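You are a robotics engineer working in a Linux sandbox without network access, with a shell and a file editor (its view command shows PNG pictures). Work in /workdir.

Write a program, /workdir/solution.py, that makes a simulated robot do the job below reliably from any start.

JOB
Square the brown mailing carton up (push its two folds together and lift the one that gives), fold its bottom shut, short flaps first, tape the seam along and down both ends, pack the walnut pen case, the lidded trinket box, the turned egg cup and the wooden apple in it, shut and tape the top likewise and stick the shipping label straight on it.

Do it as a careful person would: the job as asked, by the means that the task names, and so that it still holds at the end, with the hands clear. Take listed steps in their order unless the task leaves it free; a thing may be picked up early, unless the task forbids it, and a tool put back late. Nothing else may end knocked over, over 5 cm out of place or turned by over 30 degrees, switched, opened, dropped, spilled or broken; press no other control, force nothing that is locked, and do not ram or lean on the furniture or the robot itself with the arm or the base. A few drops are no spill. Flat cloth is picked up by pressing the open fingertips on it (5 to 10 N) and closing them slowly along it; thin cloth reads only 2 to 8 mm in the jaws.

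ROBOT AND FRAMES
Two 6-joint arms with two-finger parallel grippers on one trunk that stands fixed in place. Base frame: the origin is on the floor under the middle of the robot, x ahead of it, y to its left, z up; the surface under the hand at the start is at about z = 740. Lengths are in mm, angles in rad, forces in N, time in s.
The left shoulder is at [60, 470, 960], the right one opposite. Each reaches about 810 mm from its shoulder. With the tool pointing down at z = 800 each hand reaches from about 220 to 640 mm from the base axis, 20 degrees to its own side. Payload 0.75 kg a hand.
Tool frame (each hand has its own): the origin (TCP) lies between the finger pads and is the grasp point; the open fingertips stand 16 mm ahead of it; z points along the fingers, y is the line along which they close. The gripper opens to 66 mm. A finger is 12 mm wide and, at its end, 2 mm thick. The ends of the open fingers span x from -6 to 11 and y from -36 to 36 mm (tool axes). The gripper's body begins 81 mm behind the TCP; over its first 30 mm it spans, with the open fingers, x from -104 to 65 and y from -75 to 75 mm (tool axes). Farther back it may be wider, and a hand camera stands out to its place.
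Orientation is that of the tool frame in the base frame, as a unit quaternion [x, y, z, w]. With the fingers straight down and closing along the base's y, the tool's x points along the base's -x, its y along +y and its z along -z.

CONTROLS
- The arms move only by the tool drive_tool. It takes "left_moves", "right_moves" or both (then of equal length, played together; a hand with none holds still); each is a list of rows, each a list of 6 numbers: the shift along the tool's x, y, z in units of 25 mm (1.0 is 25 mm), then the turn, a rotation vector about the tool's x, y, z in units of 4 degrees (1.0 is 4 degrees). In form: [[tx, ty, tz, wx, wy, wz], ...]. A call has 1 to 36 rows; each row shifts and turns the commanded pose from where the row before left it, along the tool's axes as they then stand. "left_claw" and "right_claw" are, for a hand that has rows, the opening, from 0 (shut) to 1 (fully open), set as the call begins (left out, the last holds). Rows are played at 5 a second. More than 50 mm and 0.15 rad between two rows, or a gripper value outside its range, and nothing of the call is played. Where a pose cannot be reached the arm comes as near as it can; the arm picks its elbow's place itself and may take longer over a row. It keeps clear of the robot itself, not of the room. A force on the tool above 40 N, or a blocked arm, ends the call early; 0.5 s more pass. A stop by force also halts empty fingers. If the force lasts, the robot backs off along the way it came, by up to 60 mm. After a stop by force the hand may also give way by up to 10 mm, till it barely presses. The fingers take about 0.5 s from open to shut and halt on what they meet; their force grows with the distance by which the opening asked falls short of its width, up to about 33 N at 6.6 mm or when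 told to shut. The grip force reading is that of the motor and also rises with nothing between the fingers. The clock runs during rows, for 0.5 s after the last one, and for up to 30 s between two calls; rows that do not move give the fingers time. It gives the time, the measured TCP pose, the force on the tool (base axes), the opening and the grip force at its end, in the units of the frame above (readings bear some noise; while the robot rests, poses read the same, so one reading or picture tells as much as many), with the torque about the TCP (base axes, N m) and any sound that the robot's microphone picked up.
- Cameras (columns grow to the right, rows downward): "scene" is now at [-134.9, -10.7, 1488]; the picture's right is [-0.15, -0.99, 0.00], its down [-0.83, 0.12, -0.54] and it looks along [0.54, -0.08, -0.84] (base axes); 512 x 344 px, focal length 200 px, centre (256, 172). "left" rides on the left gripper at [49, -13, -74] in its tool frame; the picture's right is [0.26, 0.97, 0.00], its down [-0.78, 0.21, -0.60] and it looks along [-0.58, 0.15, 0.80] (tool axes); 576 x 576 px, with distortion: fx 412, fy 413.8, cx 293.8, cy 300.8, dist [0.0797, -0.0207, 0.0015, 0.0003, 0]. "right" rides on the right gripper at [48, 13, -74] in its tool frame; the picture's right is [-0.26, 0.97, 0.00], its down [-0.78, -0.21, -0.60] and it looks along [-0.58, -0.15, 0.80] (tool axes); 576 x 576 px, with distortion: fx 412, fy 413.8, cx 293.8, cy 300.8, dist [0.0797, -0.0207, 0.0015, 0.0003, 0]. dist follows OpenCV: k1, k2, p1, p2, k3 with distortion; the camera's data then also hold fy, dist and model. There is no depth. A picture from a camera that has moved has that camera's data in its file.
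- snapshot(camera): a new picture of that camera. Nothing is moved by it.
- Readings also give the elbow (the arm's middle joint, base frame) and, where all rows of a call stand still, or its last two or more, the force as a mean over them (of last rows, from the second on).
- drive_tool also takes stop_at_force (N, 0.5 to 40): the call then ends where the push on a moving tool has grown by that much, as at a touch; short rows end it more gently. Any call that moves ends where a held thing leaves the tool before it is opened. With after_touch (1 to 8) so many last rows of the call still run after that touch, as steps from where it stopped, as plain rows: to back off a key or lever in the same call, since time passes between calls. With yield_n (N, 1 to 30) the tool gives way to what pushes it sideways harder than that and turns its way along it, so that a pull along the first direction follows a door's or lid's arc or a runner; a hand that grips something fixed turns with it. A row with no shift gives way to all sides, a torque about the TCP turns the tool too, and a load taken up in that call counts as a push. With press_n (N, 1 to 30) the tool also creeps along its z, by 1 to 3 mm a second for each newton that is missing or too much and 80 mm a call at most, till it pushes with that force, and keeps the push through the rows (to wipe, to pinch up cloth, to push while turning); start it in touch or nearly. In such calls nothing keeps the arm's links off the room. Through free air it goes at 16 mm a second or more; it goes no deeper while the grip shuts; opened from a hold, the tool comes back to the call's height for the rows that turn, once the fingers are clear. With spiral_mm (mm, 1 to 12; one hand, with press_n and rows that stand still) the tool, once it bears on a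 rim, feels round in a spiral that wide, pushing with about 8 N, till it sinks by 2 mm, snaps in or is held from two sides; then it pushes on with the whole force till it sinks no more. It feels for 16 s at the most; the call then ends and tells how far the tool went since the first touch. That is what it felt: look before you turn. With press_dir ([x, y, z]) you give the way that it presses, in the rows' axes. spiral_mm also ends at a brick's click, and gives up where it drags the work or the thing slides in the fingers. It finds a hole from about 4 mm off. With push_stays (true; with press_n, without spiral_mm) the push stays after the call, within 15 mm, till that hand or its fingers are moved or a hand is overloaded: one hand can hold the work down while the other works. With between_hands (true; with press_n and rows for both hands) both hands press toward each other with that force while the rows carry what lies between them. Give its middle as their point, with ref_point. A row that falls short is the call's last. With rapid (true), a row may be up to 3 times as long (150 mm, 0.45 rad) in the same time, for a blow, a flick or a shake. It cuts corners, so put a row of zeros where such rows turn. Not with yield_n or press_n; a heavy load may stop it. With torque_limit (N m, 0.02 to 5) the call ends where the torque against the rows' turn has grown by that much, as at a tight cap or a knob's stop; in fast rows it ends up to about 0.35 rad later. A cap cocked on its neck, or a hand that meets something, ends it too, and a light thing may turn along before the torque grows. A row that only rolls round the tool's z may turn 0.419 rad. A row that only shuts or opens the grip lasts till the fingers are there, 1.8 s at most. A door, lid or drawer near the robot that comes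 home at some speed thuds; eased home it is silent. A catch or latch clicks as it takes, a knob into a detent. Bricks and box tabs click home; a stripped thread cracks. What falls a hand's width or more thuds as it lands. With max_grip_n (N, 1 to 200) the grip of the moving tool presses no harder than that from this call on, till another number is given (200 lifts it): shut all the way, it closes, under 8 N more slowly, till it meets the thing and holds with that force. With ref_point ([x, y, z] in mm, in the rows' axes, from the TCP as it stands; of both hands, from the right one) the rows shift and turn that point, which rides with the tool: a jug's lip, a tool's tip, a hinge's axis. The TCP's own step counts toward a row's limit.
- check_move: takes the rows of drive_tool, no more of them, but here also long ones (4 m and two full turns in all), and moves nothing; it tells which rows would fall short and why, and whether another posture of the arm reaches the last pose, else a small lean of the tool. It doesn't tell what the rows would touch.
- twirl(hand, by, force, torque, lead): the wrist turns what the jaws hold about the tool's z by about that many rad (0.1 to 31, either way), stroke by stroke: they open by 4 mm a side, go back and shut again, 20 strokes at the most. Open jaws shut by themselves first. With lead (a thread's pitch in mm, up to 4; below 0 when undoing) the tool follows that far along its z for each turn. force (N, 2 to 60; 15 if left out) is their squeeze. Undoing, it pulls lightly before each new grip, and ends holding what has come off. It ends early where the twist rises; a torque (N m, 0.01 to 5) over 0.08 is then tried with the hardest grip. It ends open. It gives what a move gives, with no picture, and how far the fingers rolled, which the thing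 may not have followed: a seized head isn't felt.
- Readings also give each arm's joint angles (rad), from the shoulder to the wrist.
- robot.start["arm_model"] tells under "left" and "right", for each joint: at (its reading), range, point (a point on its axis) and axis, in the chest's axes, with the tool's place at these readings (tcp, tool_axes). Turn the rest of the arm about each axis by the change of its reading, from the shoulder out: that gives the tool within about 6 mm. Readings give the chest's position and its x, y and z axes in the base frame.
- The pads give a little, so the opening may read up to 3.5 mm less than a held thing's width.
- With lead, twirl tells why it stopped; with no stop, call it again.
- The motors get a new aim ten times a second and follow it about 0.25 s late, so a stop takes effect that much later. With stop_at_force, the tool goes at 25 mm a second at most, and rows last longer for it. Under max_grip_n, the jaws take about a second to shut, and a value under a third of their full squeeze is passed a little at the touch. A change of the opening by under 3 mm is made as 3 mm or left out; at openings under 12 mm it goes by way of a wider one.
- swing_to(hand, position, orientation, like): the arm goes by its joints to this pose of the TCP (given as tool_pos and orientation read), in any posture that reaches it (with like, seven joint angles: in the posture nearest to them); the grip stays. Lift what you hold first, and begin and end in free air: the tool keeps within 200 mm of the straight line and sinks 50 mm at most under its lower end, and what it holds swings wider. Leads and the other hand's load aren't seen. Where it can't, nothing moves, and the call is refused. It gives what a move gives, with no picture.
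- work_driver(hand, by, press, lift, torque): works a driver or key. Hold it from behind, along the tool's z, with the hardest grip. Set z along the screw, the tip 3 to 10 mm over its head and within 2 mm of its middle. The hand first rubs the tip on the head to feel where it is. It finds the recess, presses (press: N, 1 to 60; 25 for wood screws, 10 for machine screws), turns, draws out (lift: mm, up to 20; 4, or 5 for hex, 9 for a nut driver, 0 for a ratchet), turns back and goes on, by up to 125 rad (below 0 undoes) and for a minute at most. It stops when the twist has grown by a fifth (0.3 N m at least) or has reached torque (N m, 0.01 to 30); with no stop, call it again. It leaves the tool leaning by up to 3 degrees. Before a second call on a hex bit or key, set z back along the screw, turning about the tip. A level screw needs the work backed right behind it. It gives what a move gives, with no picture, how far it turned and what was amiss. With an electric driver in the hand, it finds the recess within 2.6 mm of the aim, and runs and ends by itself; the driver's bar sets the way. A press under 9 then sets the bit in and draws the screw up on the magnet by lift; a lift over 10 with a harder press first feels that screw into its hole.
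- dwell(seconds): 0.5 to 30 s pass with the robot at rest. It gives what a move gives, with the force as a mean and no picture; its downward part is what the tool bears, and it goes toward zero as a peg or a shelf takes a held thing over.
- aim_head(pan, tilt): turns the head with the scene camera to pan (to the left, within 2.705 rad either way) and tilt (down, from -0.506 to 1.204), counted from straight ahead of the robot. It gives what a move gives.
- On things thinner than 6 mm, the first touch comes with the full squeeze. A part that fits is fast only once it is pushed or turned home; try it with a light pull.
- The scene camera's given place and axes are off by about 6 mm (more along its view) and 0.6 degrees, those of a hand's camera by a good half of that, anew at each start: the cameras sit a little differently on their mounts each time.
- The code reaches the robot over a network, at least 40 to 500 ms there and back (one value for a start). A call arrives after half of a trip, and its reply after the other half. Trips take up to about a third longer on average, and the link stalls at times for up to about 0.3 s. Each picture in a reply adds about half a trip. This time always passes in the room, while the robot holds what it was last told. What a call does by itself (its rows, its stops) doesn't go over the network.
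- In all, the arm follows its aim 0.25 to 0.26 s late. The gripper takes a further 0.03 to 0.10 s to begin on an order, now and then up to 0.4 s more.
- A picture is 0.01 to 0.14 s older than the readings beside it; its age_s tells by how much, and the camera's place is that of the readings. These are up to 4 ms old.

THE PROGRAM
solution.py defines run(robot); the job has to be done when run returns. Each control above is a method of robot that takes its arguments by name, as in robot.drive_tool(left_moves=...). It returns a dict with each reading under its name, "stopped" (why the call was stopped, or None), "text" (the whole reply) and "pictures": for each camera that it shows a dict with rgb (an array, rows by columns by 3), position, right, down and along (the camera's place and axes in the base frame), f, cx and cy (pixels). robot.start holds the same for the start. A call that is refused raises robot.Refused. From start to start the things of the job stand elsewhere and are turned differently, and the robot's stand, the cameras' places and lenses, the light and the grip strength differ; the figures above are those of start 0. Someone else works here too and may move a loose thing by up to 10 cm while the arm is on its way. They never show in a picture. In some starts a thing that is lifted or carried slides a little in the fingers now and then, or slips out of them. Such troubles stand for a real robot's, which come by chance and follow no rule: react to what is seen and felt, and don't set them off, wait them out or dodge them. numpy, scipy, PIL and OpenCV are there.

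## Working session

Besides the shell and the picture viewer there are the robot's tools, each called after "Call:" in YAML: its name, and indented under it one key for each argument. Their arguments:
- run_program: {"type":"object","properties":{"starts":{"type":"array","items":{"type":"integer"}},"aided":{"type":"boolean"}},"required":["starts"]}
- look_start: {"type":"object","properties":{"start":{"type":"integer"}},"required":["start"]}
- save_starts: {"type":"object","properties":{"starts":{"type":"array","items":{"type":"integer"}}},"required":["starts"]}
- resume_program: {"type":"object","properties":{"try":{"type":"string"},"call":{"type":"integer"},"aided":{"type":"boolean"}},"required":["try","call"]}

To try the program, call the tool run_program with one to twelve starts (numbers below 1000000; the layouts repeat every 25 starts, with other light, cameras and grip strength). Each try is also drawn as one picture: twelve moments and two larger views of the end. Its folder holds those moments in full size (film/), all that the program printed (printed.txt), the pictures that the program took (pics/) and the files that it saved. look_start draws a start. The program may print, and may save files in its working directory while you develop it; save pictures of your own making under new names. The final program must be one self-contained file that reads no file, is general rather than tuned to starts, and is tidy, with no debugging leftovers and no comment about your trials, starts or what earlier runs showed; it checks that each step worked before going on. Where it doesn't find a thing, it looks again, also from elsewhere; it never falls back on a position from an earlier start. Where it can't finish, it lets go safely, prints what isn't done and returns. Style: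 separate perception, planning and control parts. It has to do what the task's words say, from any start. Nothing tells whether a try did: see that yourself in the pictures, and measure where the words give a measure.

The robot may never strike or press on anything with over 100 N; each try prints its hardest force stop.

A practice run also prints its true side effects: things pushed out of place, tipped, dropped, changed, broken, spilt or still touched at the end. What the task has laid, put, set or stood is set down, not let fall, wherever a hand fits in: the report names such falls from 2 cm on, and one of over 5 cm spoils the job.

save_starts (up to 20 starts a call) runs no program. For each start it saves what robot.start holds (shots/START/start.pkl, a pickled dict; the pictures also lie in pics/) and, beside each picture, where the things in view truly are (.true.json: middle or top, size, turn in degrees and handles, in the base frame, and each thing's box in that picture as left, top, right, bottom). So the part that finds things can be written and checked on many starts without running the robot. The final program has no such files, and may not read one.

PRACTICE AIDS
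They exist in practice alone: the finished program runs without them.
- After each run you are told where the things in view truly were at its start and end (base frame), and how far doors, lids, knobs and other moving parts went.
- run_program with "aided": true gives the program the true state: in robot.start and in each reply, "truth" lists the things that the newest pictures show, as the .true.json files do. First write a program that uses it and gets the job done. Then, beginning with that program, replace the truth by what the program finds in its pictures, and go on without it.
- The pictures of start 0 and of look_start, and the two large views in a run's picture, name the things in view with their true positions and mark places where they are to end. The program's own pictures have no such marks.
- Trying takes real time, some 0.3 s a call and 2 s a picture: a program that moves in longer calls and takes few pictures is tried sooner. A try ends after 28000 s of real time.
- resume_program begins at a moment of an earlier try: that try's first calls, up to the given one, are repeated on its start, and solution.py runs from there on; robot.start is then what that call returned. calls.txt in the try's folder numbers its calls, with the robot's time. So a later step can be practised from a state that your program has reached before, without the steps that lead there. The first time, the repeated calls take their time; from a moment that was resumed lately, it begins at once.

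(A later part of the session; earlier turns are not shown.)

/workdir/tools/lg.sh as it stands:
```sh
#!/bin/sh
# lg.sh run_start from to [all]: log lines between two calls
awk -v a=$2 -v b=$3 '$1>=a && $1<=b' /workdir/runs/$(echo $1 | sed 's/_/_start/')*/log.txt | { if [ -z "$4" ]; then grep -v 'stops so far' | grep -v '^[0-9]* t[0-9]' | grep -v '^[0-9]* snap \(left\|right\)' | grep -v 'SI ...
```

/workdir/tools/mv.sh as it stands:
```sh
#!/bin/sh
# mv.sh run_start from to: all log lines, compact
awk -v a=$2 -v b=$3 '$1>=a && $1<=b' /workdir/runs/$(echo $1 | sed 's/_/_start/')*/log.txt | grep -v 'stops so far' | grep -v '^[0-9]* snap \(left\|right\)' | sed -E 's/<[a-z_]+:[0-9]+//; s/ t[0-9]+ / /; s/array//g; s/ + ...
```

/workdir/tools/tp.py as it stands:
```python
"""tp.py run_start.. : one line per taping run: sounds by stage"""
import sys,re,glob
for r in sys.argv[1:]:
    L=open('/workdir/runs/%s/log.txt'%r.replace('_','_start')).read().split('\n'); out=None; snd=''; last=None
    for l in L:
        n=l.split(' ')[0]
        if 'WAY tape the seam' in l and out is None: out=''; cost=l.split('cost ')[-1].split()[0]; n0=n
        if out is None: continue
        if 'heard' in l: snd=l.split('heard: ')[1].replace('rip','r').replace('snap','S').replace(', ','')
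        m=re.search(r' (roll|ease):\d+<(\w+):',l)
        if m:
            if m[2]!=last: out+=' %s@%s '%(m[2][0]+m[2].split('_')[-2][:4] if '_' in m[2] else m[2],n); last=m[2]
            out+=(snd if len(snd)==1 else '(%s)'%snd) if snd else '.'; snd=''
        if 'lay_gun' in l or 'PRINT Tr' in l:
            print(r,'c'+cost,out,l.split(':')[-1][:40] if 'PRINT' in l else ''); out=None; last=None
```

```bash
cd /workdir && python3 tools/tp.py 084_104 084_107 084_112 084_113 084_115 084_116 084_118 084_120 084_122 084_124 | cut -c5-; W=170 tools/lg.sh 084_123 200 300 'TRACK\|PRINT Tr'; tools/mv.sh 084_123 222 256 | grep 'raise_fold\|open_out' | cut -c1-170
```

```text
104 c0  ufar@411 ...r...r ofar@419 rr.....r. aalon@432 r.rrrrrr onear@440 r..... dnear@446 ...... cut@452 .S 
104 c0  ufar@621 ...r..r. ofar@629 r......r. aalon@643 r.rrrrrr onear@651 ....r dnear@656 r...r. cut@662 .S 
104 c36  ufar@1075 .rr..  the tape gun has slid in the fingers.
104 c36  ufar@1173 ...r...r ofar@1181 r.......r aalon@1194 ..rrrrrr onear@1202 r.... dnear@1207 r..... cut@1213 .S 
107 c0  ufar@487 ...r...r ofar@495 r.......r aalon@509 r.rrrrrr onear@517 r....r dnear@523 .r...r cut@529 .S 
107 c36  ufar@938 ...r..r. ofar@946 r.......r aalon@959 r.rrrrrr onear@967 ..... dnear@972 rr..r(Sr) cut@978 .S 
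112 c0  ufar@495 ......rr ofar@503 r......r. aalon@517 r.rrrrrr onear@525 r....r dnear@531 .r..r. cut@537 .S 
112 c36  ufar@930 ...r...r ofar@938 r......r. aalon@953 r.rrrrrr onear@961 r.... dnear@966 r..r.. cut@972 .S 
113 c0  ufar@446 ...r...r ofar@454 r......r....... aalon@474 rrrrrrrr onear@482 r....r dnear@488 ..r.. cut@493 ..........S 
113 c36  ufar@920 ...r...r ofar@928 r......r. aalon@941 r..rrrrr onear@949 r..... dnear@955 .... cut@959 ........S 
113 c36  ufar@1126 ...r...r ofar@1134 .r.....r. aalon@1147 r..rrrrr onear@1155 r..... dnear@1161 ... cut@1164 ............... 
115 c0  ufar@503 ....r..r ofar@511 r......r. aalon@525 r.rrrrrr onear@533 r....r dnear@539 .r.r.. cut@545 .S 
115 c36  ufar@983 ...r...r ofar@991 r.......r aalon@1004 r.rrrrrr onear@1012 r..... dnear@1018 r..... cut@1024 .S 
116 c0  ufar@363 ......rr ofar@371 .......rr aalon@384 ..rrrrrr onear@392 r....r dnear@398 r..... cut@404 ..S 
116 c36  ufar@805 ...r...r ofar@813 r......rr aalon@826 ..rrrrrr onear@834 ..... dnear@839 r.... cut@844 ...S 
118 c0  ufar@399 ....r.r. ofar@407 r......r. aalon@420 r.rrrrrr onear@428 r....r dnear@434 .r..r. cut@440 .S 
118 c36  ufar@862 ...r...r ofar@870 r......r. aalon@884 r.rrrrrr onear@892 ....r dnear@897 r..r.. cut@903 .S 
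120 c0  ufar@358 ...r...r ofar@366 r......r. aalon@379 r.rrrrrr onear@387 r....r dnear@393 .r..r. cut@399 .S 
122 c0  ufar@533 ...r..r. ofar@541 r.......r aalon@554 r.rrrrrr onear@562 ....r dnear@567 .r.r.. cut@573 .S 
124 c0  ufar@430 ...r...r ofar@438 r......rr aalon@451 ..rrrrrr onear@459 r....r dnear@465 r..r.. cut@471 .S 
124 c36  ufar@892 ...r...r ofar@900 r.......r aalon@913 ..rrrrrr onear@921 ....r dnear@926 .r.r. cut@931 .S 
211 TRACK track_lean:2558<make_room:3114 [ 402.7 -179.3 745.9] yaw -86.8 lean 2.0 [0. 0. 0. 0.] err [ 0.1 -1.4 -0.3] spread 0.0 yaw 0.4 0.2s
215 TRACK track_lean:2558<square_up:3136 [ 402.8 -179.3 745.9] yaw -86.9 lean 2.0 [0. 0. 0. 0.] err [ 0.3 -1.3 -0.3] spread 0.0 yaw 0.3 0.2s
220 TRACK open_out:2571<square_up:3141 [ 403. -178.4 745.9] yaw -87.2 lean 2.0 [0. 0. 0. 0.] err [ 1. -0.2 -0.4] spread 0.6 yaw 0.0 0.2s
255 PRINT Trouble with the step 'square the carton up': neither fold gives.
269 TRACK track_lean:2558<square_up:3136 [ 400.1 -144.4 745.9] yaw -86.1 lean 2.0 [0. 0. 0. 0.] err [-0.2 -1.6 -0.3] spread 0.0 yaw 0.1 0.2s
277 TRACK open_out:2571<square_up:3141 [ 400.5 -143.1 745.9] yaw -86.4 lean 2.0 [0. 0. 0. 0.] err [ 0.5 -0. -0.4] spread 0.6 yaw -0.2 0.2s
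223 open_out:2592| l [361 12 770] lag [0 1 -2] F [-2 2 2] gap 0| r [402 -368 773] lag [-0 1 -2] F [1 0 2] gap 65
225 open_out:2594| l [361 14 755] lag [-0 -1 -0] F [-3 3 2] gap 0| r [403 -366 760] lag [-1 -0 -1] F [-1 0 1] gap 65
226 open_out:2597| l [364 8 755] lag [-2 -0 -0] F [-4 4 3] gap 0| r [402 -361 757] lag [-0 -0 -0] F [-2 0 2] gap 65
231 open_out:2601| l [363 6 755] lag [-1 0 -0] F [-2 2 6] push [-0 -0 -8] gap 0
232 raise_fold:2578| l [363 6 754] lag [-1 0 -0] F [0 5 6] push [0 -4 -8] gap 0| r [401 -356 758] lag [0 -3 -0] F [-2 -5 -2] push [-0 6 -0] gap 65
233 raise_fold:2578| l [363 6 754] lag [-2 0 0] F [-1 13 7] push [0 -10 -8] gap 0| r [401 -355 758] lag [0 -3 -0] F [4 -11 -2] push [-0 13 -0] gap 65
234 raise_fold:2578| l [363 6 754] lag [-2 0 0] F [-2 12 8] push [0 -10 -8] gap 0| r [400 -355 769] lag [1 -3 -0] F [2 -10 -3] push [-0 13 -0] gap 65
235 raise_fold:2578| l [363 6 754] lag [-2 0 0] F [1 24 8] push [1 -21 -8] gap 0| r [401 -355 770] lag [0 -3 -0] F [5 -22 -1] push [-1 23 -1] gap 65
236 raise_fold:2578| l [363 6 754] lag [-2 0 0] F [1 20 9] push [1 -21 -8] gap 0| r [400 -354 776] lag [1 -3 -0] F [2 -20 -1] push [-1 23 -1] gap 65
237 raise_fold:2578| l [363 6 754] lag [-2 0 0] F [-1 20 10] push [0 -19 -8] gap 0| r [401 -353 785] lag [0 -2 -0] F [2 -22 0] push [-1 21 -2] gap 65
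238 raise_fold:2578| l [363 6 754] lag [-1 0 0] F [-1 15 10] push [0 -15 -8] gap 0| r [402 -352 795] lag [-0 -1 -1] F [1 -17 -1] push [-0 17 -2] gap 65
239 raise_fold:2578| l [363 6 754] lag [-1 0 0] F [0 12 9] push [0 -11 -8] gap 0| r [402 -351 803] lag [-1 0 -0] F [2 -13 -1] push [-0 13 -2] gap 65
240 raise_fold:2578| l [363 6 754] lag [-1 0 0] F [-1 9 9] push [0 -8 -8] gap 0| r [402 -349 811] lag [-1 3 -0] F [1 -12 -3] push [-0 10 -2] gap 65
241 raise_fold:2578| l [363 6 754] lag [-1 0 0] F [-2 10 9] push [0 -6 -8] gap 0| r [403 -348 819] lag [-2 6 0] F [2 -10 -1] push [-0 7 -1] gap 65
242 raise_fold:2578| l [363 6 754] lag [-1 1 -0] F [-1 5 12] push [0 -4 -8] gap 0| r [399 -356 757] lag [2 -3 -0] F [2 -3 2] push [-0 6 -0] gap 65
243 raise_fold:2578| l [363 6 754] lag [-1 1 -0] F [0 7 8] push [0 -4 -8] gap 0| r [399 -356 757] lag [2 -3 -0] F [1 -4 3] push [-0 6 -0] gap 65
244 raise_fold:2578| l [363 6 754] lag [-2 1 0] F [1 12 11] push [0 -10 -8] gap 0| r [399 -355 757] lag [2 -3 -0] F [2 -10 1] push [-0 13 -0] gap 65
245 raise_fold:2578| l [363 6 754] lag [-1 1 0] F [0 9 9] push [0 -10 -8] gap 0| r [397 -355 769] lag [4 -3 -0] F [2 -9 -2] push [-0 13 -0] gap 65
246 raise_fold:2578| l [363 6 754] lag [-1 1 0] F [0 20 11] push [1 -21 -8] gap 0| r [398 -355 771] lag [3 -3 -1] F [4 -20 0] push [-1 23 -1] gap 65
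247 raise_fold:2578| l [363 6 754] lag [-1 1 0] F [1 22 10] push [1 -21 -8] gap 0| r [398 -354 777] lag [3 -2 -1] F [2 -20 -2] push [-1 23 -1] gap 65
248 raise_fold:2578| l [363 6 754] lag [-1 1 0] F [-2 22 11] push [0 -19 -8] gap 0| r [399 -353 785] lag [1 -2 -0] F [4 -21 -1] push [-1 21 -2] gap 65
249 raise_fold:2578| l [363 6 754] lag [-1 1 0] F [-1 18 10] push [0 -15 -8] gap 0| r [399 -352 794] lag [1 -0 0] F [2 -17 -1] push [-0 17 -2] gap 65
250 raise_fold:2578| l [363 6 754] lag [-1 1 0] F [-2 14 10] push [0 -11 -8] gap 0| r [401 -351 804] lag [-0 1 -1] F [1 -14 -2] push [-0 13 -2] gap 65
251 raise_fold:2578| l [363 6 754] lag [-1 1 0] F [-1 10 11] push [0 -8 -8] gap 0| r [402 -348 813] lag [-1 2 -1] F [4 -12 -2] push [-0 10 -2] gap 65
252 raise_fold:2578| l [363 6 754] lag [-1 1 0] F [-2 10 10] push [0 -6 -8] gap 0| r [403 -347 820] lag [-2 5 -1] F [0 -10 -2] push [-0 7 -1] gap 65
253 raise_fold:2578| l [363 5 755] lag [-1 2 -0] F [0 4 8] push [0 -4 -8] gap 0| r [400 -356 759] lag [1 -2 -1] F [1 -3 0] push [-0 6 -0] gap 65
254 open_out:2603| l [362 5 755] lag [-1 2 -0] F [-2 2 4] gap 0| r [399 -359 758] lag [2 -0 -0] F [-1 0 2] gap 65
255 open_out:2604| l [361 24 823] lag [-1 -0 -0] F [0 0 -3] gap 0| r [403 -369 830] lag [-0 1 -3] F [0 -1 -2] gap 65
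255 at attempt:3180 > square_up:3141 > open_out:2605
```

```bash
cd /workdir && grep -h HELD runs/084_start113/log.txt runs/084_start104/log.txt; python3 tools/roll.py 084_113 947 969; echo; python3 tools/roll.py 084_113 1153 1182; echo; python3 tools/roll.py 084_104 438 456; grep -n "def near_wall_rise" -A6 src/44_poses.py
```

```text
444 HELD (array([-1. ,  0. ,  3.3]), array([ 0., -7.,  0.])) 0.6s
515 HELD None 10.2s
918 HELD (array([-2.3,  0. ,  4.7]), array([ 0. , -7.6,  0. ])) 0.5s
977 HELD (array([7. , 0. , 2.4]), array([0. , 0.1, 0. ])) 8.9s
1124 HELD (array([-2.7,  0. ,  3. ]), array([ 0. , -7.1,  0. ])) 0.6s
1190 HELD (array([ 2.6,  0. , 15.6]), array([  0. , -13.7,   0. ])) 8.9s
1194 HELD (array([-2. ,  0. , -0.2]), array([ 0. , -1.5,  0. ])) 9.6s
409 HELD (array([-2.2,  0. ,  5.7]), array([ 0. , -8.6,  0. ])) 0.6s
464 HELD (array([  3.5,   0. , -13.8]), array([ 0. , 17.8,  0. ])) 0.6s
467 HELD (array([ 0.3,  0. , -2.4]), array([0. , 0.6, 0. ])) 0.6s
619 HELD (array([-2.2,  0. ,  6.4]), array([ 0. , -8.7,  0. ])) 0.6s
675 HELD (array([ 6.6,  0. , -6.8]), array([0. , 7.6, 0. ])) 9.7s
679 HELD (array([-3.9,  0. ,  0.1]), array([ 0. , -4.2,  0. ])) 9.6s
1073 HELD (array([-1.9,  0. ,  6.1]), array([ 0. , -8.5,  0. ])) 9.5s
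1081 HELD (array([52.3,  0. ,  2.8]), array([0. , 8.3, 0. ])) 9.7s
1084 HELD (array([-1.9,  0. , -1.2]), array([0. , 0.2, 0. ])) 0.6s
1091 HELD (array([-6.9,  0. , 15.3]), array([ 0. , -9.5,  0. ])) 9.5s
1097 HELD (array([ 3.4,  0. , -1.5]), array([0. , 1.6, 0. ])) 9.3s
1171 HELD (array([-1.8,  0. ,  6.5]), array([ 0. , -9.9,  0. ])) 9.6s
1225 HELD (array([1.1, 0. , 0.4]), array([0. , 0.3, 0. ])) 8.8s
947 along_sea  -56   1  66 |lag   -2  -1  -0 |F    2  -2   3 |P   -1   7 -10 g 21.8 rip
948 along_sea  -88   1  65 |lag   -2  -1   1 |F    2  -2   3 |P   -1   6 -10 g 21.8 rip
949 over_near -102   2  65 |lag    2  -2   0 |F    4  -2   1 |P   -1   6  -6 g 21.8 rip
950 over_near -103   3  65 |lag   -4  -3   0 |F    3  -3   1 |P   -1   5  -6 g 21.8 
951 over_near -124  -5  52 |lag    9   5  13 |F    2  -3  -4 |P   -1   3  -6 g 21.8 
952 over_near -124   1  42 |lag   -1  -1   3 |F    3  -3  -3 |P    0   3   0 g 21.8 
953 over_near -124  -0  42 |lag    0   0   1 |F   -4   4  -7 |P   -0   2   1 g 21.8 
954 over_near -121   1  44 |lag    0  -1  -3 |F   -7   3  -6 |P    3   3   1 g 22.2 
955 down_near -113   2  42 |lag  -10  -2  -1 |F   -1  -3  -3 |P    5   2   0 g 23.3 
956 down_near -113   1  40 |lag  -12  -2  -1 |F   -7   3  -7 |P    5   1   0 g 23.3 
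957 down_near -110   1  33 |lag  -15  -1  -1 |F   -7   3  -6 |P    6   0   0 g 23.7 
958 down_near -106   3  31 |lag  -20  -3  -1 |F   -6   2  -6 |P    8  -0   0 g 24.1 
959 cut       -107  -1  33 |lag  -19   1   3 |F   -4   4  -8 |P    4  -2   0 g 24.1 
960 cut       -105  -1  35 |lag  -22   1  -1 |F   -4   4  -6 |P    4  -2   1 g 24.1 
961 cut       -104  -1  32 |lag  -22   1  -1 |F   -4   3  -6 |P    4  -1   0 g 24.1 
962 cut       -103  -0  26 |lag  -23   0   1 |F   -4   3  -7 |P    4  -0   0 g 24.1 
963 cut       -101   1  24 |lag  -25  -1   0 |F   -3   3  -7 |P    3  -0   0 g 24.1 
964 cut       -103   2  34 |lag  -23  -2  -1 |F    2  -2  -2 |P    5  -1   1 g 24.1 
965 cut       -100  -1  47 |lag  -26   1  -1 |F   -3   4  -7 |P    5  -2   1 g 24.1 
966 cut        -98   0  45 |lag  -28  -0  -2 |F   -3   4  -6 |P    5  -1   0 g 24.1 
967 cut        -98   2  42 |lag  -28  -2  -3 |F   -4   2  -4 |P    5  -1  -0 g 24.1 snap
968 lay       -172  -1  13 |lag    2   1   1 |F    3  -3  -3 |P    0   0   0 g 21.8 
969 tape      -230  -1 250 |lag    1   2   5 |F   -1   1  -7 |P    0   0   0 g 21.8 

1153 along_sea  -57   1  70 |lag   -1  -1   0 |F    1  -3   3 |P   -1   3 -10 g 21.8 rip
1154 along_sea  -90  -1  69 |lag   -0   1   1 |F    2  -2   4 |P   -1   3 -10 g 21.8 rip
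1155 over_near -100   1  68 |lag    0  -1   1 |F    3  -2   1 |P   -1   4  -6 g 21.8 rip
1156 over_near -107   1  68 |lag    0  -1   1 |F    3  -2   0 |P   -1   3  -6 g 21.8 
1157 over_near -125  -4  56 |lag   11   4  13 |F    2  -2  -4 |P   -1   2  -6 g 21.8 
1158 over_near -127   1  41 |lag    2  -1   4 |F    2  -2  -2 |P   -0   2   0 g 21.8 
1159 over_near -127   0  41 |lag    3  -0   2 |F   -5   4  -8 |P    0   1   1 g 21.8 
1160 over_near -122   1  42 |lag    2  -1  -1 |F   -6   2  -6 |P    2   1   2 g 22.6 
1161 down_near -119   1  40 |lag   -9  -1  -1 |F    1  -2  -3 |P    5   0   2 g 23.0 
1162 down_near -113  -1  36 |lag  -15   1   1 |F   -6   4  -6 |P    6  -1   2 g 23.9 
1163 down_near -108   2  38 |lag  -22  -2  -5 |F   -6   2  -7 |P    8  -0   2 g 24.4 
1164 cut       -109   1  40 |lag  -21  -1   1 |F   -4   3  -8 |P    3  -1   0 g 24.4 
1165 cut       -108   2  42 |lag  -22  -2  -3 |F   -3   4  -7 |P    3  -2   1 g 24.4 
1166 cut       -108   1  35 |lag  -22  -1  -0 |F   -3   3  -7 |P    4  -2   0 g 24.4 
1167 cut       -109   1  30 |lag  -21  -1   1 |F   -3   4  -6 |P    4  -3   0 g 24.4 
1168 cut       -107   1  27 |lag  -22  -1   1 |F   -3   2  -6 |P    4  -3   1 g 24.4 
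1169 cut       -107  -2  38 |lag  -23   2  -3 |F    3  -3  -3 |P    5  -4   1 g 24.4 
1170 cut       -102  -1  49 |lag  -28   1   2 |F   -3   4  -6 |P    5  -2   0 g 24.4 
1171 cut       -101   2  50 |lag  -29  -2  -2 |F   -3   3  -7 |P    5  -2   1 g 24.4 
1172 cut       -101   1  42 |lag  -29  -1   1 |F   -3   4  -6 |P    5  -3  -0 g 24.4 
1173 cut       -100   0  39 |lag  -30  -0   1 |F   -2   4  -6 |P    5  -3   0 g 24.4 
1174 cut       -105   1  50 |lag  -25  -1  -2 |F    2  -2  -3 |P    6  -3   1 g 24.4 
1175 cut       -102  -1  63 |lag  -28   1  -1 |F   -3   2  -7 |P    6  -4   0 g 24.4 
1176 cut        -99   1  62 |lag  -31  -1  -2 |F   -3   4  -7 |P    6  -3   0 g 24.4 
1177 cut        -96   0  55 |lag  -34  -0   1 |F   -3   4  -6 |P    6  -4  -1 g 24.4 
1178 cut        -95   0  51 |lag  -35  -0   2 |F   -3   3  -6 |P    6  -4  -0 g 24.4 
1179 lay       -169  -1  13 |lag   -1   1   1 |F    1  -3  -3 |P    0   0   0 g 24.4 snap
1180 tape      -228   2 250 |lag    0  -0   4 |F   -1   1  -7 |P    0   0   0 g 24.4 

438 along_sea  -56   0  63 |lag   -2   0   0 |F    2  -1   5 |P   -2   8 -10 g 22.0 rip
439 along_sea  -90  -1  61 |lag   -1   1   2 |F    3  -1   4 |P   -3   8 -10 g 22.0 rip
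440 over_near  -99   2  60 |lag   -2  -2   1 |F    4  -2   3 |P   -3   8  -6 g 22.0 rip
441 over_near -106   2  60 |lag   -2  -2   1 |F    3  -3   2 |P   -3   7  -6 g 22.0 
442 over_near -127  -4  45 |lag   13   4  17 |F    5  -3  -4 |P   -3   6  -6 g 22.0 
443 over_near -122   4  42 |lag   -3  -4   4 |F    3  -3  -3 |P   -0   6   0 g 22.0 
444 over_near -122   2  41 |lag   -2  -2   2 |F   -1   1  -2 |P   -0   4   1 g 22.0 
445 over_near -120   1  40 |lag    0  -1   1 |F  -10   4  -5 |P    3   2   2 g 22.0 
446 down_near -119  -1  39 |lag   -2   1  -4 |F   -8  -1  -2 |P    5   2   2 g 22.3 
447 down_near -118   0  33 |lag   -2  -0  -0 |F   -2  -2  -2 |P    5   3   1 g 22.3 
448 down_near -118   1  29 |lag   -2  -1  -3 |F   -4  -0  -2 |P    6   3   1 g 22.6 
449 down_near -117   1  21 |lag   -4  -1   3 |F   -3  -2  -2 |P    8   2   0 g 22.6 
450 down_near -115   0  18 |lag   -5  -0  -0 |F   -8  -1  -2 |P    8   1   1 g 22.9 
451 down_near -115   1  15 |lag   -5  -1   2 |F   -4  -2  -1 |P    8   1   1 g 22.9 
452 cut       -109  -2  16 |lag  -12   2   2 |F   -6   2  -7 |P    3   1   2 g 22.9 
453 cut       -107   1  14 |lag  -13  -1   0 |F   -7   4  -6 |P    3   1   2 g 22.9 snap
454 lay       -164  -3   6 |lag   -7   3   8 |F   -1  -1  -7 |P    0   0   0 g 22.9 
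455 tape      -228 -15 245 |lag   -1  -1  10 |F   -1   2  -6 |P    0   0   0 g 22.9 
158:def near_wall_rise(lowest, z):
159-    """The handle's rise with the roller at z, such that the hand is no lower than at the tape's end."""
160-    return max(lowest - 0.37 * (z - 2), 12)
161-
162-
163-def label_grip(side, sign):
164-    """The tool in the label's frame: its tips on the end that hangs over the feeder, coming from that side."""
```

```bash
cd /workdir && ls && wc -l src/* && cat tools/go.sh tools/build.sh
```

```text
__pycache__
ex
pics
runs
shots
solution.py
src
start0
tmp
tools
   117 src/10_geometry.py
   110 src/20_arm.py
   185 src/25_things.py
   212 src/30_camera.py
   116 src/32_calibration.py
   190 src/34_finding.py
    94 src/40_paths.py
   181 src/42_routes.py
   200 src/44_poses.py
   443 src/46_planner.py
   262 src/50_control.py
   213 src/60_cell.py
   223 src/62_handling.py
   292 src/64_carton.py
   255 src/66_taping.py
   132 src/70_job.py
  3225 total
#!/bin/sh
# tools/go.sh "python for DEV" : builds solution.py with the harness
cd /workdir; cat src/*.py ex/dev.py > solution.py; echo "DEV.update($1)" >> solution.py; [ -n "$2" ] && cat $2 >> solution.py; python3 -m py_compile solution.py
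#!/bin/sh
# tools/build.sh [experiment]  -> solution.py
cd /workdir
if [ -n "$1" ]; then cat src/*.py ex/dev.py "$@" > solution.py; else cat src/*.py > solution.py; fi
python3 -m py_compile solution.py
```

```bash
cd /workdir && tools/go.sh "tries=12" && ls -la solution.py
```

```text
-rw-r--r-- 1 agent agent 171468 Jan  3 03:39 solution.py
```

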